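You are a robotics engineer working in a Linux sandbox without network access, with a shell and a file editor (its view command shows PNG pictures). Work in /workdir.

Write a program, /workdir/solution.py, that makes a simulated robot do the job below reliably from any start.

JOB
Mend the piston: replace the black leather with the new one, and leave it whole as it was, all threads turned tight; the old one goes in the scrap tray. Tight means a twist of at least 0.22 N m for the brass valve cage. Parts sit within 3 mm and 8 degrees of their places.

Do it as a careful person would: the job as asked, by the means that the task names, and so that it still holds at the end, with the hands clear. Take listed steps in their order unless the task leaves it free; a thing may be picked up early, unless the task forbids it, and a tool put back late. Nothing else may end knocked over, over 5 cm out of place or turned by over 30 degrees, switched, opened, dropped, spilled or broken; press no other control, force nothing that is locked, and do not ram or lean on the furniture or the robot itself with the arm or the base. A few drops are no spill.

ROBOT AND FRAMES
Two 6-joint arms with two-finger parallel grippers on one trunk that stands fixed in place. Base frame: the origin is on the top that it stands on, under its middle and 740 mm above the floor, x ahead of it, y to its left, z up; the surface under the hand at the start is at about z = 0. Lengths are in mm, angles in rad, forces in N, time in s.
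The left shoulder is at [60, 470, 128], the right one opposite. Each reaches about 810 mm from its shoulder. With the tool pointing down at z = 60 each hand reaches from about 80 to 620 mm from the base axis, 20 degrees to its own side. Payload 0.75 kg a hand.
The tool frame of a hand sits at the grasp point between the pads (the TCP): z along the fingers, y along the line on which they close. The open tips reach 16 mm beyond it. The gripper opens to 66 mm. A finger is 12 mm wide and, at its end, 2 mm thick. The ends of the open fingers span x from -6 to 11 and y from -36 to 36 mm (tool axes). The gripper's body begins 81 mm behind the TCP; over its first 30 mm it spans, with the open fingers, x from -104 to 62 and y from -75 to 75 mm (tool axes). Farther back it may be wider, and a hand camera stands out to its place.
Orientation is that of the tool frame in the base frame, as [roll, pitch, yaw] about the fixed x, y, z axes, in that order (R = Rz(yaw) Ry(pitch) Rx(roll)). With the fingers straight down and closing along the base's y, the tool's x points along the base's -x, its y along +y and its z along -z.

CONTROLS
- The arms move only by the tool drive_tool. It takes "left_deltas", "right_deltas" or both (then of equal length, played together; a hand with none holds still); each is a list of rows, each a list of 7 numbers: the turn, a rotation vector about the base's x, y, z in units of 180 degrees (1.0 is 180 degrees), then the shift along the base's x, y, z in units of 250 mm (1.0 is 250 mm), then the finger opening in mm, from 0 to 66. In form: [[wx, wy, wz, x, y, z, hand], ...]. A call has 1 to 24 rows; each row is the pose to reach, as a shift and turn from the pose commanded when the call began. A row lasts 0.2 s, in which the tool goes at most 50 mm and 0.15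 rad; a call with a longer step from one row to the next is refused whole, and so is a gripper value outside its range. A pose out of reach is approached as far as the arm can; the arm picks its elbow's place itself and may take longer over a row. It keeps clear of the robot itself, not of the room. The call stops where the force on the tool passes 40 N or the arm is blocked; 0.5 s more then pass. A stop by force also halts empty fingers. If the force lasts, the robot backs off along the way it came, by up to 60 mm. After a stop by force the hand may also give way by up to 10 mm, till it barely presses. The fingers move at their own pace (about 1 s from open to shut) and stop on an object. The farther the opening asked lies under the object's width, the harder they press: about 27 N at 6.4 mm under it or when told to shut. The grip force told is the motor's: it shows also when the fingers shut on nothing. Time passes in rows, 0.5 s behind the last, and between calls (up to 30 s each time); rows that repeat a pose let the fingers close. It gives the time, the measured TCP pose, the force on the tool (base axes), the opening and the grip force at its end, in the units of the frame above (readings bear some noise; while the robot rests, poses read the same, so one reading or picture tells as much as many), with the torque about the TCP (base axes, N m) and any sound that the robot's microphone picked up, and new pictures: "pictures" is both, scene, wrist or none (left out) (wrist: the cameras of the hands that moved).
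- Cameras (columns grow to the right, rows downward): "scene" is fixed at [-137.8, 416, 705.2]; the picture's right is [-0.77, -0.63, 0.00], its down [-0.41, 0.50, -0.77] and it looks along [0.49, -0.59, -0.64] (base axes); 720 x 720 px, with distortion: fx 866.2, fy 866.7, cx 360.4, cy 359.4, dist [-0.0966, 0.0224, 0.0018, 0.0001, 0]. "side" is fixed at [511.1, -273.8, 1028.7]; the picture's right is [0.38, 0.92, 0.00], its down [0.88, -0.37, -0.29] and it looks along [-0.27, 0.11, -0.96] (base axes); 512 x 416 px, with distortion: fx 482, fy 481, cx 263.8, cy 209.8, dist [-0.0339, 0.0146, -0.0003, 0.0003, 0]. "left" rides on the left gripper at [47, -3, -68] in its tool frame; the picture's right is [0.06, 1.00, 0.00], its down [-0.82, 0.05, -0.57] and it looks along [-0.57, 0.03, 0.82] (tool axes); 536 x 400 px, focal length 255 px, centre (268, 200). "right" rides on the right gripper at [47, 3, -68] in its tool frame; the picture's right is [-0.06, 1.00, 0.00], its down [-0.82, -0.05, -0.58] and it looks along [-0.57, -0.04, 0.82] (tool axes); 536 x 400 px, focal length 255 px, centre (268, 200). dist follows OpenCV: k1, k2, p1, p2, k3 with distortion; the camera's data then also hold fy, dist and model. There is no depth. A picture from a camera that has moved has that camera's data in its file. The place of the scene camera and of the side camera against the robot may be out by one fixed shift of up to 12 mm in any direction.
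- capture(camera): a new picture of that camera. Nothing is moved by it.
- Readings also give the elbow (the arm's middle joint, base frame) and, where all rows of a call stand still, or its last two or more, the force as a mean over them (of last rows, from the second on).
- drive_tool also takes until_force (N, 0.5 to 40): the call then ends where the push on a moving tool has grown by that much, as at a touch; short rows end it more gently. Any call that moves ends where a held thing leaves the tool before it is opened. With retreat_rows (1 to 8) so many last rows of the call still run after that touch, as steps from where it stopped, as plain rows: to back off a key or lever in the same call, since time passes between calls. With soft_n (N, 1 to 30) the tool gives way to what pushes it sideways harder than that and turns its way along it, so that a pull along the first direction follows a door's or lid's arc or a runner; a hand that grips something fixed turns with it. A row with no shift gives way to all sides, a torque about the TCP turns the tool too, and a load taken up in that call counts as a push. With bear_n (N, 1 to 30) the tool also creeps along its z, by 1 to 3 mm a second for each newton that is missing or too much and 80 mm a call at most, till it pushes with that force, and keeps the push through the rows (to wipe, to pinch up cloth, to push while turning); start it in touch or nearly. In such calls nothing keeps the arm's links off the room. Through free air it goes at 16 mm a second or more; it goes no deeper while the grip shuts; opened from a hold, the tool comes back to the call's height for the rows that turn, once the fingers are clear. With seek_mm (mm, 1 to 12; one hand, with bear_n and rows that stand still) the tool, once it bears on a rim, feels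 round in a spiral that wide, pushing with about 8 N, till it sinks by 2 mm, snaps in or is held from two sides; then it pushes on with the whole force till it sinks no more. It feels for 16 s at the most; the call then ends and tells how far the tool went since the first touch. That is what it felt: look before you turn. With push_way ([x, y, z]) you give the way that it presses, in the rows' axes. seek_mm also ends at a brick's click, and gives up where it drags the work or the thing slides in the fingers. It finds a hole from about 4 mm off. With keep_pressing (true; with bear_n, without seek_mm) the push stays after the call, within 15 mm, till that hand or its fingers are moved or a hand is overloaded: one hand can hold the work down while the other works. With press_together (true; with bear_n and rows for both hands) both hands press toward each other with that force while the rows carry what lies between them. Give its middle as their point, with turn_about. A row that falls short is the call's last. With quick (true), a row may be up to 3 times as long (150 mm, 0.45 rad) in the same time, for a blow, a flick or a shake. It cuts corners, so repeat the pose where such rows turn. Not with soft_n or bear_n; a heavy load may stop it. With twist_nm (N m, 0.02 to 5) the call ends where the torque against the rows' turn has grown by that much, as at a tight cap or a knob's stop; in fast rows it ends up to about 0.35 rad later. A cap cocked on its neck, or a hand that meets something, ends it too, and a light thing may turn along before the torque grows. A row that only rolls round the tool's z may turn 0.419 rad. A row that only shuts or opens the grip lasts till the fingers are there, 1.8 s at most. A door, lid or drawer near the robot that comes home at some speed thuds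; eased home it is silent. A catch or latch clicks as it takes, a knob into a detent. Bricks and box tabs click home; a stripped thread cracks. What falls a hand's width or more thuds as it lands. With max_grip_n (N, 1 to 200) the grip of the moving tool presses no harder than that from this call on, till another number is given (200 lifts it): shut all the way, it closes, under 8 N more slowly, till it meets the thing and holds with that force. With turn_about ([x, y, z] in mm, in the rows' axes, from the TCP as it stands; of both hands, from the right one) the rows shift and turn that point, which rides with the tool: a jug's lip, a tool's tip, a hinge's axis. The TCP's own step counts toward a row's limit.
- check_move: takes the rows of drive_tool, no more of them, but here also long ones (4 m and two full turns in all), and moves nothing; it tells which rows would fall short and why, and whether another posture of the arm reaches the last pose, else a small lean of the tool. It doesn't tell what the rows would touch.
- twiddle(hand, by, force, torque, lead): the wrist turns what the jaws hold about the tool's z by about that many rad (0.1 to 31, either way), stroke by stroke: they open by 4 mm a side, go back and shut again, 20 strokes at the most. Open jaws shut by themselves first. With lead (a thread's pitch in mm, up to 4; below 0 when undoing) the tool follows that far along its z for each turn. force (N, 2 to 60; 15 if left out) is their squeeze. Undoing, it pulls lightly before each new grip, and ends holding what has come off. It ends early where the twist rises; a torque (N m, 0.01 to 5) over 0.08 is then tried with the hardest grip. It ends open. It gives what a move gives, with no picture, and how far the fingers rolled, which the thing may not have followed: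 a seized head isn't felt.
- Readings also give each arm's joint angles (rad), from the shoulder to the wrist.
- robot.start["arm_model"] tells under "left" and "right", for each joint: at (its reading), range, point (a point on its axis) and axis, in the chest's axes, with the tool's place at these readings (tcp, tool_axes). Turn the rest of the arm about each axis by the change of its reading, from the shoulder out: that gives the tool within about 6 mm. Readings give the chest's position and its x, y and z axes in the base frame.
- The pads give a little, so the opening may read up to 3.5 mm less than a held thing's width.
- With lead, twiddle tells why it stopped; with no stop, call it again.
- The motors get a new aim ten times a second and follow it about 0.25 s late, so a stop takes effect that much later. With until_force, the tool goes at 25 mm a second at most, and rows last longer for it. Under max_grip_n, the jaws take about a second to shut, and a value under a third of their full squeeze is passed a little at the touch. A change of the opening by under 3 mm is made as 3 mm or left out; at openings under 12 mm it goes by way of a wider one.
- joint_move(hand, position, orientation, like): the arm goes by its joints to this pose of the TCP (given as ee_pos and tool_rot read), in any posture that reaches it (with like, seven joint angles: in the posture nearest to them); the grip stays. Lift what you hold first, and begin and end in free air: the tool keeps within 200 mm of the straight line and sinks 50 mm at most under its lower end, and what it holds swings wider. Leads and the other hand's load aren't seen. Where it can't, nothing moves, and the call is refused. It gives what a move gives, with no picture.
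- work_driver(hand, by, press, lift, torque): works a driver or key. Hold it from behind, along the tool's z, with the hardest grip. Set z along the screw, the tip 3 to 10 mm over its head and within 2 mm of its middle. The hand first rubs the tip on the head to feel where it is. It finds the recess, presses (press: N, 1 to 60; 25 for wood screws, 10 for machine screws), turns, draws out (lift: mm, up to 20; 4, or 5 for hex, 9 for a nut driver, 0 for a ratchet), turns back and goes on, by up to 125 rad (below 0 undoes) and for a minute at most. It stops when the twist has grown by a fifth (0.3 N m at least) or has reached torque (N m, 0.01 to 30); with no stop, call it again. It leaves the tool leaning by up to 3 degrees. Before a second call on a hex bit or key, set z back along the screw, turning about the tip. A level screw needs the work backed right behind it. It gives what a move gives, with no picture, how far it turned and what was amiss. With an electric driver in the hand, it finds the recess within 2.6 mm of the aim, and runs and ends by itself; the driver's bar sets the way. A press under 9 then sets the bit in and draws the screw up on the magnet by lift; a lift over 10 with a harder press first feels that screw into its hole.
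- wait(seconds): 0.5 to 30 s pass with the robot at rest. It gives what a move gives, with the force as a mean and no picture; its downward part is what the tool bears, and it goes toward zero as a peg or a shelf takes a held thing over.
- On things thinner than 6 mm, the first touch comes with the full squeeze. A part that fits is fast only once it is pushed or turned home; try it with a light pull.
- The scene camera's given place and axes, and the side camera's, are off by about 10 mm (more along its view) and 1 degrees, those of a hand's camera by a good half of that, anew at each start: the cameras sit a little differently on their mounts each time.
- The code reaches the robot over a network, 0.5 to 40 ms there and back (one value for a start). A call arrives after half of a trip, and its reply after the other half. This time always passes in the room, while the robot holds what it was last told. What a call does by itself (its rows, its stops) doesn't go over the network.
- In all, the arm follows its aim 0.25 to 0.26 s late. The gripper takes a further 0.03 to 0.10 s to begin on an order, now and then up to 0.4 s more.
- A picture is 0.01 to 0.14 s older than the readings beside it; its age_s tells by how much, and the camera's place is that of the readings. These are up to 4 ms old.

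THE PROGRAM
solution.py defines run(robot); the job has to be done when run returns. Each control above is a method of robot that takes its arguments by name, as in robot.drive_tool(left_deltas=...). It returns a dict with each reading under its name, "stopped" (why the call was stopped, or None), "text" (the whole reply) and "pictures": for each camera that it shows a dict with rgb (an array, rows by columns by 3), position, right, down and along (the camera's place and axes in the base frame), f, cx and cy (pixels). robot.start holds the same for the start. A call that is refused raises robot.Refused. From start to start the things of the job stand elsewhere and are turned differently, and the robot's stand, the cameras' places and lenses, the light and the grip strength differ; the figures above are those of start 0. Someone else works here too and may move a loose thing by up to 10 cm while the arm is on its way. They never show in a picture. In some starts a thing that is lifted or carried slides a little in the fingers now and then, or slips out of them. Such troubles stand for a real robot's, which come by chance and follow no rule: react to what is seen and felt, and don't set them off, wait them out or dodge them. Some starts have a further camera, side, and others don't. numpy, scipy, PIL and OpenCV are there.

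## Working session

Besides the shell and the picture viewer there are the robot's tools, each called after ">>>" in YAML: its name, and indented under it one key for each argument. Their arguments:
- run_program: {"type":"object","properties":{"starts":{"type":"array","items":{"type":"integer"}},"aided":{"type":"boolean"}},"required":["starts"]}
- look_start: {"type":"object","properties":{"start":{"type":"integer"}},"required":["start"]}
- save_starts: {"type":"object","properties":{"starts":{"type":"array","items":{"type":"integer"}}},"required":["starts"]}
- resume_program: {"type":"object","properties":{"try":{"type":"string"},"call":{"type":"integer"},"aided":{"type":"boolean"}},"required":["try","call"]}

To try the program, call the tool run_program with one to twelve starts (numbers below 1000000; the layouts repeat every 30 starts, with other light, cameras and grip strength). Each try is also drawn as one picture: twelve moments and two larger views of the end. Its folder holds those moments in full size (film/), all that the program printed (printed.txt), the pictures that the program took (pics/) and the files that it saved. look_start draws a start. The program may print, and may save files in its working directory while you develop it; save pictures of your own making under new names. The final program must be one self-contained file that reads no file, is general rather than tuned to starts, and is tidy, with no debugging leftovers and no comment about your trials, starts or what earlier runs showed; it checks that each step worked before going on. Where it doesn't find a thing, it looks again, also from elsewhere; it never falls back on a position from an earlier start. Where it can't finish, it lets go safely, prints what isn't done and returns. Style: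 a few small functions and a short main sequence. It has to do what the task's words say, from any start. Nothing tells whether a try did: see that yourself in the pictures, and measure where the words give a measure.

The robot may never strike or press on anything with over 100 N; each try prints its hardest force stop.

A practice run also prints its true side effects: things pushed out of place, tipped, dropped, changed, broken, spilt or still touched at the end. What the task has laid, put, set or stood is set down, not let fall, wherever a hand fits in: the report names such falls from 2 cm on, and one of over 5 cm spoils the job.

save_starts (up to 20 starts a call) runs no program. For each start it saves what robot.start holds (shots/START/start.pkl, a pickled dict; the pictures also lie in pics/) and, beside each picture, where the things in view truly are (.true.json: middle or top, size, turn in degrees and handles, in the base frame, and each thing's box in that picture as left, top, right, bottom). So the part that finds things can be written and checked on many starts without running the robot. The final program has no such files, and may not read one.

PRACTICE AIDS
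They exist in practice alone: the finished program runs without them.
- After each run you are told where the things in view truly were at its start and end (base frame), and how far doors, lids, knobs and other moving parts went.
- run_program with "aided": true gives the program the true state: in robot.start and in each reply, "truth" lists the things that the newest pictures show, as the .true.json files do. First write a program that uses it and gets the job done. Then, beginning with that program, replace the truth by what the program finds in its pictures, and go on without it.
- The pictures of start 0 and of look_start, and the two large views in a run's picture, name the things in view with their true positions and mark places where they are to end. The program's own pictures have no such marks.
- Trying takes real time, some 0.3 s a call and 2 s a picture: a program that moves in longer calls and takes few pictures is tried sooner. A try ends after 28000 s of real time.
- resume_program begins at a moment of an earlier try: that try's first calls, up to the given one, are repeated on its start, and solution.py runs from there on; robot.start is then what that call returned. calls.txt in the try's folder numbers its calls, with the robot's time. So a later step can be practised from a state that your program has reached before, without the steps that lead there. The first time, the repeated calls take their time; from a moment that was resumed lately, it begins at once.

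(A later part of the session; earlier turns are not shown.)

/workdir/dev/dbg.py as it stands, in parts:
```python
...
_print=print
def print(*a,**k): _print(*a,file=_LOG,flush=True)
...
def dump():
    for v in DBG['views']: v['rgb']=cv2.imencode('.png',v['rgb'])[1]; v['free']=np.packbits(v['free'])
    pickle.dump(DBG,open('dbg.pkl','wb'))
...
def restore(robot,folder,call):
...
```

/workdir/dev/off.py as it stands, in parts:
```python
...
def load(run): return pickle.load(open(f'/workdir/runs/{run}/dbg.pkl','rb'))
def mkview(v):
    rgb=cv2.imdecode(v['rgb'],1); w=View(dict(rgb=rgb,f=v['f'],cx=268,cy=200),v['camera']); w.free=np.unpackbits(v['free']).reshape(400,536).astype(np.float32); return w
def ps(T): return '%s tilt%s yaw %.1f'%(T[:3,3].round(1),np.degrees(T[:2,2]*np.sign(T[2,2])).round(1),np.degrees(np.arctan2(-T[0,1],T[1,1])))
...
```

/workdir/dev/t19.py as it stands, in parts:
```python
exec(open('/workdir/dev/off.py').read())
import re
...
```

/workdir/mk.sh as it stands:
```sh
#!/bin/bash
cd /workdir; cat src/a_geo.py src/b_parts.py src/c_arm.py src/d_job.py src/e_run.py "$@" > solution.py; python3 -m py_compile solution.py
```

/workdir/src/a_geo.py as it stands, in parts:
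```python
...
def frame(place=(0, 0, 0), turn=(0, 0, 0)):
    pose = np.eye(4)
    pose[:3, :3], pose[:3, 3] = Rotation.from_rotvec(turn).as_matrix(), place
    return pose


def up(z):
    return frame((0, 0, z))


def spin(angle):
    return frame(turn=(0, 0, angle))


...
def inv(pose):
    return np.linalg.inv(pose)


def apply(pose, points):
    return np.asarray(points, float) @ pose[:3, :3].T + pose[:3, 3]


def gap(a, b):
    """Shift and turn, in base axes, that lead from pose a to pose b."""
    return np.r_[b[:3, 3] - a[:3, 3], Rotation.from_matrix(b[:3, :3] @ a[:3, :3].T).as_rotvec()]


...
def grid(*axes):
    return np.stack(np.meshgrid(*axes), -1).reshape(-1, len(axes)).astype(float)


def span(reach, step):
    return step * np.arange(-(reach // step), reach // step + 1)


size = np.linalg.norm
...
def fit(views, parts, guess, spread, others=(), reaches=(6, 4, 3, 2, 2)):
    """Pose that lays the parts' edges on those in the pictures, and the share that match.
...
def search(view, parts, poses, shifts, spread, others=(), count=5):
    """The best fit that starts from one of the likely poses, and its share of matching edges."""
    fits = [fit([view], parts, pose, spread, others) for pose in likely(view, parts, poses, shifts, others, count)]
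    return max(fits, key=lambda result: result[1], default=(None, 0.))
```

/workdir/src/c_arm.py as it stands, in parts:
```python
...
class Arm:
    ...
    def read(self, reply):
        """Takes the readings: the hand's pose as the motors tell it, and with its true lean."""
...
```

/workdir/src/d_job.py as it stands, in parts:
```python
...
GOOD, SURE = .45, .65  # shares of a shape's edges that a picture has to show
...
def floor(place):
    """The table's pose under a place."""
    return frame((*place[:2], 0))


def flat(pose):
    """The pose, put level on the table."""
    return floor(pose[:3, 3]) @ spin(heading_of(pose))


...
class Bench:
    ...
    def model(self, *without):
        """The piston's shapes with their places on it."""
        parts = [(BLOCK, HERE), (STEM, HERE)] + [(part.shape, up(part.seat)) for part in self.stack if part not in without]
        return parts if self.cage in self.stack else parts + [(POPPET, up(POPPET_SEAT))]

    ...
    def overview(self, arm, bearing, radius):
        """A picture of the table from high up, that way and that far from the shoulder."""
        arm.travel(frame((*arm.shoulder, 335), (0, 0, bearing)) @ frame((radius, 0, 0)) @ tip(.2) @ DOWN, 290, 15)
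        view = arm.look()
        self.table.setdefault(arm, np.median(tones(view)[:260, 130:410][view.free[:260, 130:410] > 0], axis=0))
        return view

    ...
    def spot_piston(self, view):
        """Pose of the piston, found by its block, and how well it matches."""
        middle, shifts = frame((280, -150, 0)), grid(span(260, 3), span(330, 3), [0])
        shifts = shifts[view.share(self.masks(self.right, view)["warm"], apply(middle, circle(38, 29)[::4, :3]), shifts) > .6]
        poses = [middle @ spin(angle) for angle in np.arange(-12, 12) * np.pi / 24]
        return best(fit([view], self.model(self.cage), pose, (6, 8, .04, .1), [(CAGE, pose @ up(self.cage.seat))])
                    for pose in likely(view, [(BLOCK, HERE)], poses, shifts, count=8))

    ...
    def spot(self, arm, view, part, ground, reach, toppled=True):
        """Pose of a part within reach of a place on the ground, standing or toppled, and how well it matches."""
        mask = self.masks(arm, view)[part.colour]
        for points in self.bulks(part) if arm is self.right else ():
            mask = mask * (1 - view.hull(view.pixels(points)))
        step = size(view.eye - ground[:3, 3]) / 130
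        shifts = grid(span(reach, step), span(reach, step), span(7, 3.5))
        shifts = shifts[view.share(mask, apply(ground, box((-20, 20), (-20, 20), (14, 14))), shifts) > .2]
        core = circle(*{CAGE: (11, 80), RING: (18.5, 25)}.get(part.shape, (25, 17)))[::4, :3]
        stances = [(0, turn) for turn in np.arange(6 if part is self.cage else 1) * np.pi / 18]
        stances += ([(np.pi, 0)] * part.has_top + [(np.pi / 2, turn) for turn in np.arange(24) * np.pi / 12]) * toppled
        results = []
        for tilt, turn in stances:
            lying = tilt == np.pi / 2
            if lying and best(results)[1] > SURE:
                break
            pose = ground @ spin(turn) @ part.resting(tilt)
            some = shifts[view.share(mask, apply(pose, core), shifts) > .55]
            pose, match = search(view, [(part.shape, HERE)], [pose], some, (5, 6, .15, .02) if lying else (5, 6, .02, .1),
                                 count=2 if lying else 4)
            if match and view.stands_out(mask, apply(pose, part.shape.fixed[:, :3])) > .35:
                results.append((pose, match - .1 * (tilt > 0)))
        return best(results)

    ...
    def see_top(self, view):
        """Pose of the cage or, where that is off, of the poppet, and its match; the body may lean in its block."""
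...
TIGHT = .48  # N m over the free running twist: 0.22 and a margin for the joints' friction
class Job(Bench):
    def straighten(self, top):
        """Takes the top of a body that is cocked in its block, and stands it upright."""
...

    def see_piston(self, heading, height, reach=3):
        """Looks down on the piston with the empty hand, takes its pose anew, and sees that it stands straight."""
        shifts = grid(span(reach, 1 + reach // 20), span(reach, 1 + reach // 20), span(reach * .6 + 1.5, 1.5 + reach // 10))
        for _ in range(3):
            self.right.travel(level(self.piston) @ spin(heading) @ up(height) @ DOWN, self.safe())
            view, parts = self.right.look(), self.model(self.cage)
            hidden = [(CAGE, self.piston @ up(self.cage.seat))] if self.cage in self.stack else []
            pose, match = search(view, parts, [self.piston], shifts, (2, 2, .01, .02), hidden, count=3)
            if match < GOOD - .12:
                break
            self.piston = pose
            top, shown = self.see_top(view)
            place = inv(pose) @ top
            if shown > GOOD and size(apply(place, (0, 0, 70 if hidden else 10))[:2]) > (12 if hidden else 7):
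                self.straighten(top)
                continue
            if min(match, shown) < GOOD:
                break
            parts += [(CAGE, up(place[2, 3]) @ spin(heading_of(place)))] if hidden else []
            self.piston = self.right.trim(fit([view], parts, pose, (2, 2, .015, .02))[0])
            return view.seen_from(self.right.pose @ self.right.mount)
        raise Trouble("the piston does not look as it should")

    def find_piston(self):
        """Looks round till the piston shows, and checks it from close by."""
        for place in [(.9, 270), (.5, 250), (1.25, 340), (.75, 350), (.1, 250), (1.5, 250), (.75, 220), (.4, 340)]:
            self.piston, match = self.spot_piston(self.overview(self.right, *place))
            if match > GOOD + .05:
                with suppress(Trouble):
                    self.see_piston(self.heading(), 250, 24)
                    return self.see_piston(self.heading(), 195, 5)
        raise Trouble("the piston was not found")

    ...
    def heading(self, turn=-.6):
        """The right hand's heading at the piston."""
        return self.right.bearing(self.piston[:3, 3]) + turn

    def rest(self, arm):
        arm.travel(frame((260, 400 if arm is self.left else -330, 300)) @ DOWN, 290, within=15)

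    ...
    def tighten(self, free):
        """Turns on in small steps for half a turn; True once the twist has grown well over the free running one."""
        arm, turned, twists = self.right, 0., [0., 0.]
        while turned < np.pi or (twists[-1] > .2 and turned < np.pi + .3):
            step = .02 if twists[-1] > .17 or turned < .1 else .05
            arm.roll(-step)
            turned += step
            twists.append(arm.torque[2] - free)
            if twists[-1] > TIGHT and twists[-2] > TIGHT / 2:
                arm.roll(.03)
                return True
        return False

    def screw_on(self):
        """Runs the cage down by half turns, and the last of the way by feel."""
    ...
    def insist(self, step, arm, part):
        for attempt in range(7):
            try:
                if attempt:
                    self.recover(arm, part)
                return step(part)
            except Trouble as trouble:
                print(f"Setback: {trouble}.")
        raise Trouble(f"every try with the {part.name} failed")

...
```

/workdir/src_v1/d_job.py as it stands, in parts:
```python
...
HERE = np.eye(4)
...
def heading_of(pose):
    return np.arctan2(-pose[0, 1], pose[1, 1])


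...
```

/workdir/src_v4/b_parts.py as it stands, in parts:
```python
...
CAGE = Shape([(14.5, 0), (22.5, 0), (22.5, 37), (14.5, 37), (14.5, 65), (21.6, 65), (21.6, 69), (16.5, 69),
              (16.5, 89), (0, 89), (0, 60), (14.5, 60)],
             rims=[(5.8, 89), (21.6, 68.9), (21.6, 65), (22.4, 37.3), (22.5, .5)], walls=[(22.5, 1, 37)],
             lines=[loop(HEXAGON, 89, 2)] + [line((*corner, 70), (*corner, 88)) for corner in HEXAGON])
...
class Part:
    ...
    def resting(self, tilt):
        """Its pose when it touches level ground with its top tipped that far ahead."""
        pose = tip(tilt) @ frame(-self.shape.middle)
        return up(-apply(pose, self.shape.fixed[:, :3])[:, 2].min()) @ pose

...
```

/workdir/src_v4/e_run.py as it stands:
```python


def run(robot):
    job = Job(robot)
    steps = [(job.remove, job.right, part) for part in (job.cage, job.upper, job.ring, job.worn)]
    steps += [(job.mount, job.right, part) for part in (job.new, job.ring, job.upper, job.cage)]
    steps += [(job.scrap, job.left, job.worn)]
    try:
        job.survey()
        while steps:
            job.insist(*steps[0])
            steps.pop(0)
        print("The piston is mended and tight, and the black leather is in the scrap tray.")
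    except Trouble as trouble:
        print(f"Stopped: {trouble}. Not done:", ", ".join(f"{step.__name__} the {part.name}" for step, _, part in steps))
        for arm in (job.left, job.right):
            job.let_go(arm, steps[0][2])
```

View /workdir/pics/s.jpg

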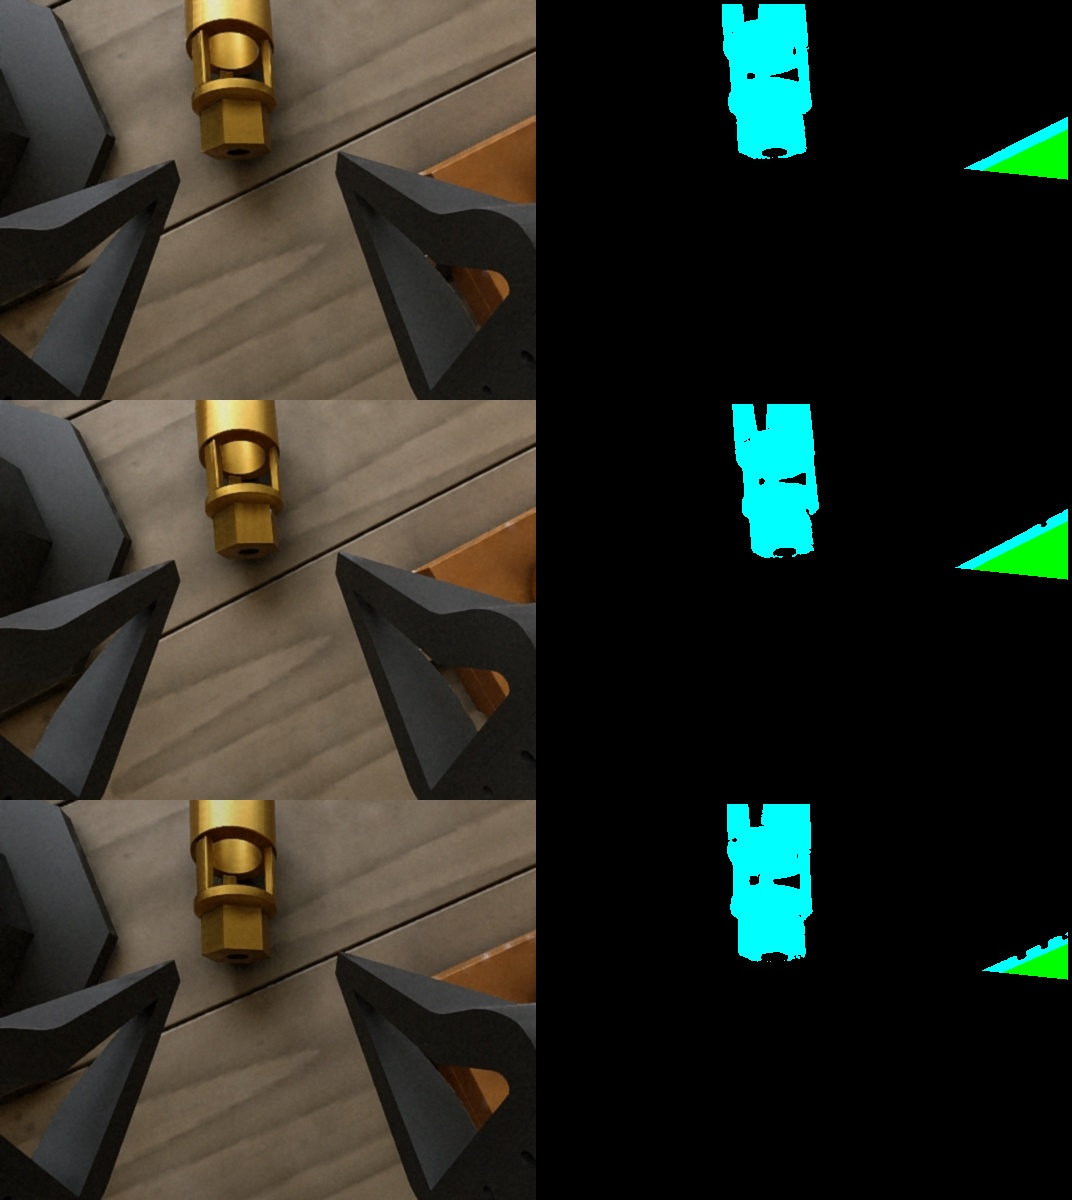

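```bash
cd /workdir && python3 - <<'E'
def sub(f,a,b):
    s=open(f).read(); assert s.count(a)==1,(f,a,s.count(a)); open(f,'w').write(s.replace(a,b))
sub('src/d_job.py','''        stances = [(0, turn) for turn in np.arange(6 if part is self.cage else 1) * np.pi / 18]
        stances += ([(np.pi, 0)] * part.has_top + [(np.pi / 2, turn) for turn in np.arange(24) * np.pi / 12]) * toppled
''','''        stances = [(0, turn) for turn in np.arange(6 if part is self.cage else 1) * np.pi / 18]
        if toppled:
            turns = heading_of(HERE if part.pose is None else part.pose) + np.arange(24) * np.pi / 12
            stances += [(np.pi, 0)] * part.has_top + [(np.pi / 2, turn) for turn in turns]
''')
sub('src/d_job.py','''            pose, match = search(view, parts, [self.piston], shifts, (2, 2, .01, .02), hidden, count=3)
            if match < GOOD - .12:
                break
            self.piston = pose
            top, shown = self.see_top(view)
            place = inv(pose) @ top
            if shown > GOOD and size(apply(place, (0, 0, 70 if hidden else 10))[:2]) > (12 if hidden else 7):
                self.straighten(top)
                continue
            if min(match, shown) < GOOD:
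                break
            parts += [(CAGE, up(place[2, 3]) @ spin(heading_of(place)))] if hidden else []
''','''            pose, match = search(view, parts, [self.piston], shifts, (2, 2, .01 + reach / 800, .02), hidden, count=3)
            if match < GOOD - .12:
                break
            self.piston = pose
            top, shown = self.see_top(view)
            peak = apply(inv(pose) @ top, (0, 0, 70 if hidden else 10))
            if shown > GOOD and known and size(peak[:2]) > (12 if hidden else 7):
                self.straighten(top)
                continue
            if min(match, shown) < GOOD:
                break
            if hidden:
                pose = pose @ frame(turn=np.cross([0, 0, 1], peak / size(peak)))
                parts.append((CAGE, up(size(peak) - 70) @ spin(heading_of(inv(pose) @ top))))
''')
sub('src/d_job.py','''    def see_piston(self, heading, height, reach=3):''','''    def see_piston(self, heading, height, reach=3, known=True):''')
sub('src/d_job.py','''            self.piston, match = self.spot_piston(self.overview(self.right, *place))
            if match > GOOD + .05:
                with suppress(Trouble):
                    self.see_piston(self.heading(), 250, 24)
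                    return self.see_piston(self.heading(), 195, 5)
''','''            pose, match = self.spot_piston(self.overview(self.right, *place))
            if match > GOOD + .05:
                with suppress(Trouble):
                    self.piston = flat(pose)
                    self.see_piston(self.heading(), 250, 24, known=False)
                    return self.see_piston(self.heading(), 195, 5, known=False)
''')
E
cat > dev/t20.py <<'E'
exec(open('/workdir/dev/off.py').read())
D=load('031_start28'); job=rest('031_start28',143,D); a=job.right; ims=[]; part=job.cage
part.pose=floor((112,-287))@spin(np.radians(-24))@part.resting(np.pi/2)
for n in (23,25,27):
    v=mkview(D['views'][n]); p,m=job.spot(a,v,part,floor((112,-287)),45); print(m,ps(p))
# first look at the piston, on all recorded runs
import os
for r in sorted(os.listdir('runs')):
    if not r.startswith(('031','025')): continue
    D=load(r); job=rest(r,sorted(D['snaps'])[1],D); job.stack=[job.worn,job.ring,job.upper,job.cage]; a=job.right
    vs=[v for v in D['views'] if v['side']=='right']; i=[k for k,v in enumerate(vs) if v['who'].startswith('see_piston')][0]
    pose,m0=job.spot_piston(mkview(vs[i-1])); job.piston=flat(pose); view=mkview(vs[i]); reach=24
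    shifts = grid(span(reach, 1 + reach // 20), span(reach, 1 + reach // 20), span(reach * .6 + 1.5, 1.5 + reach // 10))
    parts=job.model(job.cage); hidden=[(CAGE,job.piston@up(72))]
    pose, match = search(view, parts, [job.piston], shifts, (2, 2, .01 + reach / 800, .02), hidden, count=3)
    job.piston=pose; top,shown=job.see_top(view); peak=apply(inv(pose)@top,(0,0,70))
    p2=pose @ frame(turn=np.cross([0, 0, 1], peak / size(peak))); parts.append((CAGE, up(size(peak) - 70) @ spin(heading_of(inv(p2) @ top))))
    p3,m3=fit([view], parts, p2, (2, 2, .015, .02))
    S=D['snaps'][max(D['snaps'])]['right'].get('skew')
    print(r,'%.2f %.2f %.2f %.2f'%(m0,match,shown,m3),ps(pose),peak,'->',ps(p3),None if S is None else np.degrees(S[:2]))
E
python3 dev/t20.py
```

```text
0.42483312280237007 [  59.3 -277.4   17. ] tilt[-53.5  20.6] yaw -21.0
0.4710338751361196 [  62.4 -278.6   18.4] tilt[-53.3  20.8] yaw -21.4
0.46072175528098824 [  59.6 -278.    16.6] tilt[-53.6  20.2] yaw -20.7
025_start10 0.78 0.86 0.76 0.81 [ 303.2 -166.6    0.5] tilt[-1.6 -0.4] yaw 4.1 [ -0.06   0.16 142.42] -> [ 303.1 -166.7    1. ] tilt[-1.6 -0.3] yaw 4.0 None
025_start13 0.70 0.73 0.73 0.74 [ 248.8 -156.6    0.1] tilt[-0.3 -2.4] yaw 0.8 [ -3.3    1.59 142.76] -> [ 249.2 -156.8    0.3] tilt[-1.7 -1.7] yaw 0.7 None
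025_start2 0.74 0.72 0.78 0.80 [ 309.  -139.5   -2.3] tilt[-1.5  3.7] yaw -1.1 [  0.06  -0.56 143.79] -> [ 308.8 -139.4   -1.4] tilt[-1.5  3.5] yaw -1.2 None
025_start20 0.77 0.70 0.78 0.79 [ 235.9 -169.1   -1.6] tilt[ 1.4 -0.4] yaw -4.3 [  0.11  -0.27 143.16] -> [ 235.7 -169.    -1.2] tilt[ 1.5 -0.5] yaw -4.4 None
025_start22 0.69 0.69 0.69 0.72 [ 351.5 -125.    -0.4] tilt[-1.  3.] yaw -0.1 [ -0.33  -4.96 141.55] -> [ 351.2 -124.4    0.1] tilt[-0.9  0.8] yaw -0.3 None
025_start28 0.71 0.81 0.78 0.80 [ 256.2 -166.2   -1.7] tilt[-2.7 -0.2] yaw -0.5 [  0.64   0.   144.05] -> [ 255.7 -166.1   -0.6] tilt[-2.3 -0.3] yaw -0.4 None
025_start29 0.74 0.55 0.75 0.76 [ 283.1 -105.5    0.2] tilt[ 0.8 -2.8] yaw -5.8 [  1.35   0.21 143.1 ] -> [ 282.2 -105.6    1. ] tilt[ 1.7 -2.7] yaw -5.6 None
025_start5 0.75 0.68 0.69 0.74 [ 304.1 -130.7   -2.5] tilt[-1.8  4.2] yaw -0.2 [  0.03  -5.38 143.44] -> [ 303.6 -130.1   -3.2] tilt[-1.5  2.1] yaw -0.2 None
025_start6 0.73 0.76 0.79 0.82 [ 352.2 -178.9   -1.6] tilt[0.3 2.6] yaw 2.1 [ -3.41  -1.63 142.7 ] -> [ 352.5 -178.6   -0.7] tilt[-1.2  1.9] yaw 2.2 None
025_start7 0.69 0.58 0.71 0.65 [ 349.4 -183.2   -2.9] tilt[-1.3  2. ] yaw -3.5 [  2.53   0.08 141.91] -> [ 348.3 -183.2   -2.4] tilt[0.2 2. ] yaw -3.4 None
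025_start8 0.79 0.59 0.77 0.79 [ 297.  -111.6   -1.4] tilt[0.2 0.8] yaw -3.6 [ -2.96  -3.87 142.26] -> [ 297.2 -111.1   -1. ] tilt[-1.2 -0.8] yaw -3.7 None
025_start9 0.70 0.73 0.72 0.73 [ 307.7 -165.5   -1.7] tilt[-3.   0.2] yaw -0.4 [  0.02   0.09 142.84] -> [ 307.4 -165.5   -1.2] tilt[-2.9  0.2] yaw -0.5 None
031_start12 0.63 0.59 0.77 0.74 [ 300.5 -181.    -2.8] tilt[-0.7  2.4] yaw -4.2 [  0.3   -0.45 142.59] -> [ 300.3 -180.9   -2.7] tilt[-0.5  2.2] yaw -4.4 [ 3.63 -0.33]
031_start14 0.68 0.80 0.67 0.71 [ 351.7 -179.9   -1.1] tilt[-1.8  2.1] yaw 3.3 [  1.12  -0.01 142.57] -> [ 351.5 -179.9   -0.4] tilt[-1.2  2.1] yaw 3.3 [2.58 0.41]
031_start15 0.71 0.82 0.71 0.77 [345.3 -56.   -1.6] tilt[-0.9 -2.1] yaw -0.5 [  0.39  -0.06 144.34] -> [345.1 -56.   -0.8] tilt[-0.7 -2.1] yaw -0.5 [-0.99  1.58]
031_start16 0.67 0.75 0.71 0.72 [ 337.7 -105.3   -0.6] tilt[-0.  -2.9] yaw -1.2 [  1.69  -0.08 143.19] -> [ 337.1 -105.4    0.1] tilt[ 0.9 -2.9] yaw -1.2 [-2.09  1.84]
031_start17 0.77 0.70 0.66 0.78 [ 301.1 -113.5    2.5] tilt[1.  0.9] yaw 1.0 [ -6.1   -3.54 140.17] -> [ 301.6 -113.1    1.9] tilt[-1.4 -0.6] yaw 0.5 [0.77 1.21]
031_start2 0.73 0.59 0.78 0.80 [ 308.9 -139.5   -2.3] tilt[-1.5  3.6] yaw -1.1 [  0.16  -0.44 143.72] -> [ 308.7 -139.5   -1.2] tilt[-1.5  3.4] yaw -1.1 [ 2.92 -1.94]
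031_start20 0.74 0.83 0.75 0.78 [ 236.6 -168.9   -1.2] tilt[ 1.1 -0.5] yaw -4.4 [  0.39  -0.06 142.29] -> [ 236.4 -168.9   -0.9] tilt[ 1.4 -0.5] yaw -4.6 [-1.54 -0.49]
031_start21 0.76 0.83 0.80 0.79 [ 290.3 -121.2    2.3] tilt[ 1.  -0.3] yaw -2.1 [  0.25  -0.04 142.12] -> [ 290.  -121.2    2.5] tilt[ 1.2 -0.4] yaw -2.2 [-1.39 -2.04]
031_start23 0.61 0.50 0.63 0.62 [ 299.5 -139.8   -2.6] tilt[0.4 3. ] yaw -1.6 [ -0.12  -0.9  142.22] -> [ 299.4 -139.9   -2. ] tilt[0.4 2.7] yaw -1.6 [ 0.98 -3.  ]
031_start28 0.76 0.76 0.79 0.82 [ 255.1 -165.8    0.9] tilt[-0.6 -1. ] yaw -0.4 [ -3.31   1.57 141.27] -> [ 255.3 -166.1    0.9] tilt[-2.  -0.2] yaw -0.5 [1.57 1.06]
031_start29 0.67 0.64 0.75 0.74 [ 283.3 -105.3    1.4] tilt[ 1.5 -2.7] yaw -5.8 [ -0.06  -0.15 142.49] -> [ 282.9 -105.1    1.3] tilt[ 1.6 -2.8] yaw -5.8 [-3.23  0.87]
031_start7 0.67 0.53 0.70 0.70 [ 348.1 -182.7   -2.4] tilt[0.1 1.5] yaw -3.5 [ -0.79   1.34 144.82] -> [ 348.2 -182.8   -1.6] tilt[-0.3  2.1] yaw -3.5 [ 1.16 -2.08]
```

```bash
cd /workdir && sed -i 's/(5, 6, .15, .02) if lying/(5, 6, .15, .15) if lying/' src/d_job.py && python3 dev/t20.py 2>&1 | head -3; cat > dev/x2.py <<'E'

START=int(os.getcwd().split('start')[-1])
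def run(robot):
    import traceback
    try:
        job=restore(robot,'031_start16',416); a=job.right
        roll=Arm.roll; n=[0]
        def w(s,ang,**k):
            roll(s,ang,**k)
            if abs(ang)<1:
                n[0]+=1
                if n[0]>84:
                    r=robot.capture(camera='right'); T={t['name']:t for t in r['truth'] if 'centre' in t}
                    print(n[0],'%.2f T %.2f w %.1f'%(ang,s.torque[2],s.width),s.force,'hand %.1f'%np.degrees(heading_of(s.pose)),[(T[k]['yaw'],T[k]['tilt']) for k in ('brass valve cage','piston body') if k in T],T['brass valve cage']['centre'])
        Arm.roll=w
        job.screw_on()
    except Exception: print(traceback.format_exc())
    finally: dump(); _print(open('log.txt').read()[-3000:])
E
./mk.sh dev/dbg.py dev/x2.py
```

```text
0.5206209560376743 [  59.6 -277.3   17.4] tilt[-53.5  20.5] yaw -21.1
0.5678283050643728 [  62.5 -278.8   18.6] tilt[-53.4  20.6] yaw -21.4
0.5317818826883679 [  59.8 -277.9   17.2] tilt[-53.6  20.2] yaw -20.8
```

>>> resume_program:
  try: "031_start16"
  call: 416
  aided: true

```text
start 16: the program ran to its end; ended at 891 s after 298 calls; force stops 0; side effects: none; picture: runs/032_start16/film.png
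truly, at the start (base frame, mm): piston body middle [345.0, -120.0, 61.0], turned -90.0 degrees; new leather middle [214.0, -221.0, 9.0], turned -137.0 degrees; brass spacer ring middle [345.0, -120.0, 55.0], turned -90.0 degrees; new leather middle [345.0, -120.0, 77.0], turned -90.0 degrees; brass poppet middle [345.0, -120.0, 109.0], turned -90.0 degrees; brass valve cage middle [345.0, -120.0, 116.0], turned -90.0 degrees; black leather middle [345.0, -120.0, 47.0], turned -90.0 degrees; scrap tray top [370.0, 125.0, 4.0], turned -40.0 degrees; scrap tray middle [370.0, 125.0, 15.0], turned -130.0 degrees; piston leaflet middle [574.0, -241.0, 133.0], turned -78.0 degrees
truly, at the end (base frame, mm): piston body middle [345.0, -120.0, 61.0], turned -92.0 degrees; new leather middle [344.0, -121.0, 47.0], turned 127.0 degrees; brass spacer ring middle [344.0, -120.0, 55.0], turned -88.0 degrees; new leather middle [345.0, -121.0, 77.0], turned -94.0 degrees; brass poppet middle [344.0, -120.0, 109.0], turned -92.0 degrees; brass valve cage middle [345.0, -120.0, 116.0], turned 61.0 degrees; black leather middle [188.0, -6.0, 9.0], turned -30.0 degrees; scrap tray top [370.0, 125.0, 4.0], turned -40.0 degrees; piston leaflet middle [574.0, -241.0, 133.0], turned -78.0 degrees; scrap tray middle [370.0, 125.0, 15.0], turned -130.0 degrees
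 (-92.0, 1)] [345.0, -119.0, 117.0]
134 -0.02 T 0.04 w 30.8 [-6.8, -8.2, 0.5] hand 138.3 [(110.0, 1), (-92.0, 1)] [345.0, -119.0, 117.0]
135 -0.02 T 0.05 w 30.8 [-6.9, -6.0, 0.4] hand 137.3 [(110.0, 1), (-92.0, 1)] [345.0, -119.0, 117.0]
136 -0.02 T 0.07 w 30.8 [2.3, 1.8, 6.2] hand 136.2 [(108.0, 1), (-92.0, 1)] [345.0, -119.0, 117.0]
137 -0.02 T 0.10 w 30.8 [3.1, 1.8, 7.0] hand 135.2 [(107.0, 1), (-92.0, 1)] [345.0, -119.0, 117.0]
138 -0.05 T 0.09 w 30.8 [-3.3, -4.2, 2.9] hand 132.1 [(104.0, 1), (-92.0, 0)] [346.0, -119.0, 117.0]
139 -0.05 T 0.10 w 30.8 [-4.1, -4.4, 1.5] hand 129.4 [(102.0, 0), (-92.0, 0)] [346.0, -119.0, 117.0]
140 -0.05 T 0.07 w 30.8 [-3.4, -4.3, 2.8] hand 126.7 [(99.0, 0), (-92.0, 0)] [346.0, -119.0, 116.0]
141 -0.05 T 0.09 w 30.8 [-5.8, -6.0, -0.6] hand 123.6 [(96.0, 0), (-92.0, 0)] [346.0, -119.0, 116.0]
142 -0.05 T 0.10 w 30.8 [2.3, 1.5, 5.9] hand 120.5 [(92.0, 0), (-89.0, 0)] [346.0, -119.0, 116.0]
143 -0.05 T 0.10 w 30.8 [-5.1, -6.5, -0.6] hand 118.1 [(90.0, 0), (-90.0, 0)] [345.0, -119.0, 116.0]
144 -0.05 T 0.19 w 30.8 [-4.5, -6.1, 0.0] hand 116.0 [(88.0, 1), (-90.0, 1)] [345.0, -119.0, 116.0]
145 -0.05 T 0.13 w 30.8 [3.4, 3.1, 8.9] hand 112.2 [(84.0, 1), (-91.0, 1)] [345.0, -119.0, 116.0]
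146 -0.05 T 0.12 w 30.8 [2.8, 4.0, 7.0] hand 109.3 [(81.0, 1), (-91.0, 1)] [345.0, -119.0, 116.0]
147 -0.05 T 0.08 w 30.8 [1.6, 1.5, 5.7] hand 106.2 [(78.0, 1), (-90.0, 1)] [345.0, -119.0, 116.0]
148 -0.05 T 0.12 w 30.8 [2.5, 4.7, 8.1] hand 103.7 [(75.0, 1), (-90.0, 1)] [345.0, -119.0, 116.0]
149 -0.05 T 0.13 w 30.8 [4.0, 5.4, 8.1] hand 100.5 [(72.0, 1), (-90.0, 1)] [346.0, -119.0, 116.0]
150 -0.05 T 0.17 w 30.8 [-4.1, -6.2, -0.2] hand 98.5 [(70.0, 1), (-90.0, 1)] [346.0, -119.0, 116.0]
151 -0.05 T 0.33 w 30.8 [-3.3, -5.8, 0.7] hand 96.5 [(68.0, 1), (-92.0, 1)] [345.0, -119.0, 116.0]
152 -0.02 T 0.08 w 30.8 [5.0, 6.5, 9.4] hand 93.9 [(66.0, 1), (-92.0, 1)] [345.0, -119.0, 116.0]
153 -0.05 T 0.19 w 30.8 [0.9, 0.4, 3.9] hand 91.7 [(64.0, 1), (-92.0, 1)] [345.0, -119.0, 116.0]
154 -0.05 T 0.40 w 30.8 [-3.1, -4.1, 1.4] hand 90.1 [(62.0, 1), (-92.0, 1)] [345.0, -119.0, 116.0]
155 -0.02 T 0.50 w 30.8 [-1.4, -3.9, 2.6] hand 89.7 [(62.0, 1), (-93.0, 1)] [345.0, -119.0, 116.0]
156 -0.02 T 0.65 w 30.8 [-1.8, -4.5, -0.7] hand 89.2 [(62.0, 1), (-93.0, 1)] [345.0, -119.0, 116.0]
  twists 157 [0.12, 0.08, 0.12, 0.13, 0.17, 0.33, 0.08, 0.19, 0.4, 0.5, 0.65, 0.35]
157 0.03 T 0.35 w 30.8 [3.6, 3.8, 6.3] hand 89.2 [(62.0, 1), (-93.0, 1)] [345.0, -119.0, 116.0]
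```

```bash
cd /workdir && sed -n '580,606p' runs/031_start16/calls.txt | cut -c1-150 | awk 'NR%3==0'; cat > dev/x2.py <<'E'

def run(robot):
    import traceback
    try:
        job=restore(robot,'031_start16',416); a=job.right; a.aim=a.told; a.opening=0
        for n in range(40):
            a.roll(-.02)
            r=robot.capture(camera='right'); T={t['name']:t for t in r['truth'] if 'centre' in t}
            if n==0: print(T['brass valve cage'])
            print(n,'T %.2f w %.1f'%(a.torque[2],a.width),a.force,'hand %.1f'%np.degrees(heading_of(a.pose)),[(T[k]['yaw'],T[k]['tilt']) for k in ('brass valve cage','piston body') if k in T])
            if a.torque[2]>.95: break
    except Exception: print(traceback.format_exc())
    finally: dump(); _print(open('log.txt').read()[-3800:])
E
./mk.sh dev/dbg.py dev/x2.py
```

```text
582 850.6 s drive_tool
585 852.8 s drive_tool
588 855.0 s drive_tool
591 857.2 s drive_tool
594 859.4 s drive_tool
597 861.6 s drive_tool
600 863.8 s drive_tool
603 866.4 s drive_tool
606 871.1 s drive_tool
```

>>> resume_program:
  try: "031_start16"
  call: 585
  aided: true

```text
start 16: the program ran to its end; ended at 883 s after 80 calls; force stops 0; side effects: piston cage is still touched; picture: runs/033_start16/film.png
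truly, at the start (base frame, mm): piston body middle [345.0, -120.0, 61.0], turned -90.0 degrees; new leather middle [214.0, -221.0, 9.0], turned -137.0 degrees; brass spacer ring middle [345.0, -120.0, 55.0], turned -90.0 degrees; new leather middle [345.0, -120.0, 77.0], turned -90.0 degrees; brass poppet middle [345.0, -120.0, 109.0], turned -90.0 degrees; brass valve cage middle [345.0, -120.0, 116.0], turned -90.0 degrees; black leather middle [345.0, -120.0, 47.0], turned -90.0 degrees; scrap tray top [370.0, 125.0, 4.0], turned -40.0 degrees; scrap tray middle [370.0, 125.0, 15.0], turned -130.0 degrees; piston leaflet middle [574.0, -241.0, 133.0], turned -78.0 degrees
truly, at the end (base frame, mm): piston body middle [345.0, -119.0, 61.0], turned -93.0 degrees; new leather middle [345.0, -120.0, 47.0], turned 126.0 degrees; brass spacer ring middle [345.0, -119.0, 55.0], turned -90.0 degrees; new leather middle [345.0, -119.0, 77.0], turned -92.0 degrees; brass poppet middle [345.0, -119.0, 109.0], turned -92.0 degrees; brass valve cage middle [345.0, -119.0, 116.0], turned 22.0 degrees; black leather middle [188.0, -6.0, 9.0], turned -30.0 degrees; scrap tray top [370.0, 125.0, 4.0], turned -40.0 degrees; piston leaflet middle [574.0, -241.0, 133.0], turned -78.0 degrees; scrap tray middle [370.0, 125.0, 15.0], turned -130.0 degrees
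.16 w 30.8 [5.5, 5.0, 8.4] hand 68.7 [(42.0, 0), (-93.0, 0)]
4 T 0.16 w 30.8 [5.2, 6.1, 10.4] hand 67.8 [(41.0, 0), (-93.0, 0)]
5 T 0.14 w 30.8 [5.4, 5.2, 9.9] hand 66.4 [(39.0, 0), (-93.0, 0)]
6 T 0.19 w 30.8 [5.1, 5.2, 9.7] hand 65.6 [(39.0, 0), (-93.0, 0)]
7 T 0.17 w 30.8 [4.8, 5.1, 9.8] hand 64.3 [(37.0, 0), (-93.0, 0)]
8 T 0.21 w 30.8 [5.7, 5.7, 10.2] hand 63.5 [(36.0, 0), (-93.0, 0)]
9 T 0.18 w 30.8 [6.3, 5.8, 10.4] hand 62.1 [(35.0, 0), (-93.0, 0)]
10 T 0.26 w 30.8 [4.9, 4.9, 8.5] hand 61.1 [(34.0, 0), (-93.0, 0)]
11 T 0.24 w 30.8 [5.8, 5.3, 11.1] hand 60.0 [(33.0, 0), (-93.0, 0)]
12 T 0.26 w 30.8 [5.6, 5.6, 9.8] hand 59.1 [(32.0, 0), (-93.0, 0)]
13 T 0.21 w 30.8 [5.6, 5.7, 10.3] hand 58.1 [(31.0, 0), (-93.0, 0)]
14 T 0.26 w 30.8 [6.2, 5.7, 10.3] hand 56.9 [(30.0, 0), (-93.0, 0)]
15 T 0.24 w 30.8 [5.8, 6.1, 9.7] hand 56.1 [(29.0, 0), (-93.0, 0)]
16 T 0.28 w 30.8 [6.6, 5.7, 11.2] hand 54.5 [(27.0, 0), (-93.0, 0)]
17 T 0.31 w 30.8 [5.7, 5.1, 10.0] hand 53.4 [(26.0, 0), (-93.0, 0)]
18 T 0.37 w 30.8 [5.5, 6.2, 10.0] hand 53.4 [(26.0, 0), (-93.0, 0)]
19 T 0.31 w 30.8 [5.6, 7.1, 11.9] hand 51.7 [(25.0, 0), (-93.0, 0)]
20 T 0.36 w 30.8 [5.7, 6.4, 10.4] hand 51.0 [(24.0, 0), (-93.0, 0)]
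21 T 0.48 w 30.8 [-1.6, -3.4, 3.3] hand 50.5 [(23.0, 0), (-93.0, 0)]
22 T 0.65 w 30.8 [-0.6, -3.7, 3.5] hand 50.4 [(23.0, 0), (-93.0, 0)]
23 T 0.81 w 31.1 [0.9, -0.8, 4.5] hand 49.9 [(23.0, 0), (-93.0, 0)]
24 T 0.81 w 31.3 [0.5, -1.1, 4.2] hand 49.0 [(23.0, 0), (-93.0, 0)]
25 T 0.83 w 31.3 [1.8, -0.8, 5.6] hand 47.9 [(23.0, 0), (-93.0, 0)]
26 T 0.85 w 31.6 [1.8, -0.4, 4.2] hand 47.0 [(23.0, 0), (-93.0, 0)]
27 T 0.78 w 32.1 [1.3, -0.7, 4.8] hand 45.2 [(23.0, 0), (-93.0, 0)]
28 T 0.77 w 32.1 [0.3, -0.7, 4.3] hand 44.3 [(23.0, 0), (-93.0, 0)]
29 T 0.75 w 32.4 [0.8, -1.6, 5.6] hand 42.8 [(23.0, 0), (-93.0, 0)]
30 T 0.61 w 32.4 [6.1, 5.4, 10.6] hand 40.8 [(22.0, 0), (-93.0, 0)]
31 T 0.72 w 32.7 [-3.3, -7.0, 0.9] hand 40.1 [(22.0, 0), (-93.0, 0)]
32 T 0.79 w 32.7 [2.8, 0.8, 7.7] hand 39.3 [(22.0, 0), (-93.0, 0)]
33 T 0.78 w 32.9 [3.8, 2.9, 10.3] hand 38.4 [(22.0, 0), (-93.0, 0)]
34 T 0.76 w 32.9 [3.9, 3.1, 10.4] hand 37.4 [(22.0, 0), (-93.0, 0)]
35 T 0.81 w 33.2 [4.3, 2.5, 9.8] hand 35.9 [(22.0, 0), (-93.0, 0)]
36 T 0.79 w 33.2 [2.7, 2.4, 9.7] hand 35.1 [(22.0, 0), (-93.0, 0)]
37 T 0.77 w 33.5 [2.9, 2.4, 10.2] hand 33.8 [(22.0, 1), (-93.0, 1)]
38 T 0.74 w 33.5 [-2.9, -4.9, 5.0] hand 32.7 [(22.0, 1), (-93.0, 1)]
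39 T 0.77 w 33.8 [-1.6, -4.3, 4.9] hand 31.8 [(22.0, 1), (-93.0, 1)]
```

```bash
cd /workdir && tail -4 runs/032_start16/calls.txt; sed -i 's/range(40)/range(14)/' dev/x2.py; ./mk.sh dev/dbg.py dev/x2.py; head -3 runs/033_start16/log.txt | cut -c1-600
```

```text
711 889.1 s capture
712 889.9 s drive_tool
713 889.9 s capture
714 891.0 s drive_tool
{'name': 'brass valve cage', 'centre': [345.0, -120.0, 116.0], 'size': [45.0, 45.0, 89.0], 'yaw': 45.0, 'tilt': 0, 'foot_top_z': [72.0, 161.0]}
0 T 0.12 w 30.8 [5.3, 4.3, 8.7] hand 71.9 [(45.0, 0), (-93.0, 0)]
1 T 0.14 w 30.8 [5.2, 5.2, 9.6] hand 71.3 [(44.0, 0), (-93.0, 0)]
```

>>> resume_program:
  try: "032_start16"
  call: 711
  aided: true

```text
start 16: the program ran to its end; ended at 900 s after 28 calls; force stops 0; side effects: piston cage is still touched; picture: runs/034_start16/film.png
truly, at the start (base frame, mm): piston body middle [345.0, -120.0, 61.0], turned -90.0 degrees; new leather middle [214.0, -221.0, 9.0], turned -137.0 degrees; brass spacer ring middle [345.0, -120.0, 55.0], turned -90.0 degrees; new leather middle [345.0, -120.0, 77.0], turned -90.0 degrees; brass poppet middle [345.0, -120.0, 109.0], turned -90.0 degrees; brass valve cage middle [345.0, -120.0, 116.0], turned -90.0 degrees; black leather middle [345.0, -120.0, 47.0], turned -90.0 degrees; scrap tray top [370.0, 125.0, 4.0], turned -40.0 degrees; scrap tray middle [370.0, 125.0, 15.0], turned -130.0 degrees; piston leaflet middle [574.0, -241.0, 133.0], turned -78.0 degrees
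truly, at the end (base frame, mm): piston body middle [345.0, -119.0, 61.0], turned -93.0 degrees; new leather middle [345.0, -120.0, 47.0], turned 126.0 degrees; brass spacer ring middle [345.0, -120.0, 55.0], turned -89.0 degrees; new leather middle [345.0, -120.0, 77.0], turned -95.0 degrees; brass poppet middle [345.0, -118.0, 109.0], turned -92.0 degrees; brass valve cage middle [345.0, -118.0, 116.0], turned 59.0 degrees; black leather middle [188.0, -6.0, 9.0], turned -30.0 degrees; scrap tray top [370.0, 125.0, 4.0], turned -40.0 degrees; piston leaflet middle [574.0, -241.0, 133.0], turned -78.0 degrees; scrap tray middle [370.0, 125.0, 15.0], turned -130.0 degrees
{'name': 'brass valve cage', 'centre': [345.0, -119.0, 116.0], 'size': [45.0, 45.0, 89.0], 'yaw': 62.0, 'tilt': 1, 'foot_top_z': [72.0, 161.0]}
0 T 0.76 w 30.8 [-1.5, -3.7, 1.4] hand 88.8 [(62.0, 1), (-93.0, 1)]
1 T 0.81 w 31.1 [3.8, 2.8, 4.9] hand 87.7 [(62.0, 1), (-93.0, 1)]
2 T 0.84 w 31.3 [4.0, 2.6, 4.7] hand 86.8 [(62.0, 1), (-93.0, 1)]
3 T 0.83 w 31.6 [3.0, 1.1, 4.1] hand 85.7 [(62.0, 1), (-93.0, 1)]
4 T 0.82 w 31.9 [3.8, 1.9, 2.8] hand 84.7 [(62.0, 0), (-93.0, 0)]
5 T 0.82 w 32.1 [3.6, 1.6, 4.1] hand 83.5 [(62.0, 0), (-93.0, 0)]
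6 T 0.80 w 32.4 [3.0, 0.5, 3.9] hand 82.4 [(61.0, 1), (-93.0, 1)]
7 T 0.83 w 32.4 [3.1, 1.7, 4.4] hand 81.1 [(60.0, 1), (-93.0, 1)]
8 T 0.80 w 32.4 [2.9, 0.7, 5.0] hand 79.9 [(60.0, 1), (-93.0, 1)]
9 T 0.74 w 32.4 [2.9, 1.2, 5.0] hand 78.4 [(59.0, 1), (-93.0, 1)]
10 T 0.80 w 32.7 [-2.5, -4.5, 1.0] hand 77.5 [(59.0, 1), (-93.0, 1)]
11 T 0.82 w 32.7 [-2.3, -3.8, 1.7] hand 76.4 [(58.0, 1), (-93.0, 1)]
12 T 0.76 w 33.2 [-1.7, -5.0, 2.0] hand 75.2 [(58.0, 1), (-93.0, 1)]
13 T 0.77 w 33.2 [-1.6, -3.6, 2.2] hand 74.0 [(59.0, 1), (-93.0, 1)]
```

```bash
cd /workdir && python3 - <<'E'
def sub(f,a,b):
    s=open(f).read(); assert s.count(a)==1,(f,a,s.count(a)); open(f,'w').write(s.replace(a,b))
sub('src/d_job.py','''        """Turns on in small steps for half a turn; True once the twist has grown well over the free running one."""
        arm, turned, twists = self.right, 0., [0., 0.]
        while turned < np.pi or (twists[-1] > .2 and turned < np.pi + .3):
            step = .02 if twists[-1] > .17 or turned < .1 else .05
            arm.roll(-step)
            turned += step
            twists.append(arm.torque[2] - free)
            if twists[-1] > TIGHT and twists[-2] > TIGHT / 2:
''','''        """Turns on in small steps for half a turn; True once the cage stalls under the full twist."""
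        arm, turned, twists, width = self.right, 0., [0., 0.], self.right.width
        while turned < np.pi or (twists[-1] > .2 and turned < np.pi + .3):
            step, before = .02 if twists[-1] > .17 or turned < .1 else .05, arm.pose
            arm.roll(-step)
            turned += step
            twists.append(arm.torque[2] - free)
            stalls = -gap(before, arm.pose)[5] < .6 * step or arm.width > width + .4 or twists[-1] > 1.4 * TIGHT
            if stalls and twists[-1] > TIGHT and twists[-2] > TIGHT / 2:
''')
sub('src/e_run.py','except Trouble as trouble:','except Exception as trouble:')
E
sed -i 's/^MODES=.*/MODES={28:topple,2:topple,3:topple}/' dev/x1.py; ./mk.sh dev/dbg.py dev/x1.py; sed -n '/def see_piston/,/def survey/p' src/d_job.py
```

```text
    def see_piston(self, heading, height, reach=3, known=True):
        """Looks down on the piston with the empty hand, takes its pose anew, and sees that it stands straight."""
        shifts = grid(span(reach, 1 + reach // 20), span(reach, 1 + reach // 20), span(reach * .6 + 1.5, 1.5 + reach // 10))
        for _ in range(3):
            self.right.travel(level(self.piston) @ spin(heading) @ up(height) @ DOWN, self.safe())
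            view, parts = self.right.look(), self.model(self.cage)
            hidden = [(CAGE, self.piston @ up(self.cage.seat))] if self.cage in self.stack else []
            pose, match = search(view, parts, [self.piston], shifts, (2, 2, .01 + reach / 800, .02), hidden, count=3)
            if match < GOOD - .12:
                break
            self.piston = pose
            top, shown = self.see_top(view)
            peak = apply(inv(pose) @ top, (0, 0, 70 if hidden else 10))
            if shown > GOOD and known and size(peak[:2]) > (12 if hidden else 7):
                self.straighten(top)
                continue
            if min(match, shown) < GOOD:
                break
            if hidden:
                pose = pose @ frame(turn=np.cross([0, 0, 1], peak / size(peak)))
                parts.append((CAGE, up(size(peak) - 70) @ spin(heading_of(inv(pose) @ top))))
            self.piston = self.right.trim(fit([view], parts, pose, (2, 2, .015, .02))[0])
            return view.seen_from(self.right.pose @ self.right.mount)
        raise Trouble("the piston does not look as it should")

    def find_piston(self):
        """Looks round till the piston shows, and checks it from close by."""
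        for place in [(.9, 270), (.5, 250), (1.25, 340), (.75, 350), (.1, 250), (1.5, 250), (.75, 220), (.4, 340)]:
            pose, match = self.spot_piston(self.overview(self.right, *place))
            if match > GOOD + .05:
                with suppress(Trouble):
                    self.piston = flat(pose)
                    self.see_piston(self.heading(), 250, 24, known=False)
                    return self.see_piston(self.heading(), 195, 5, known=False)
        raise Trouble("the piston was not found")

    def survey(self):
```

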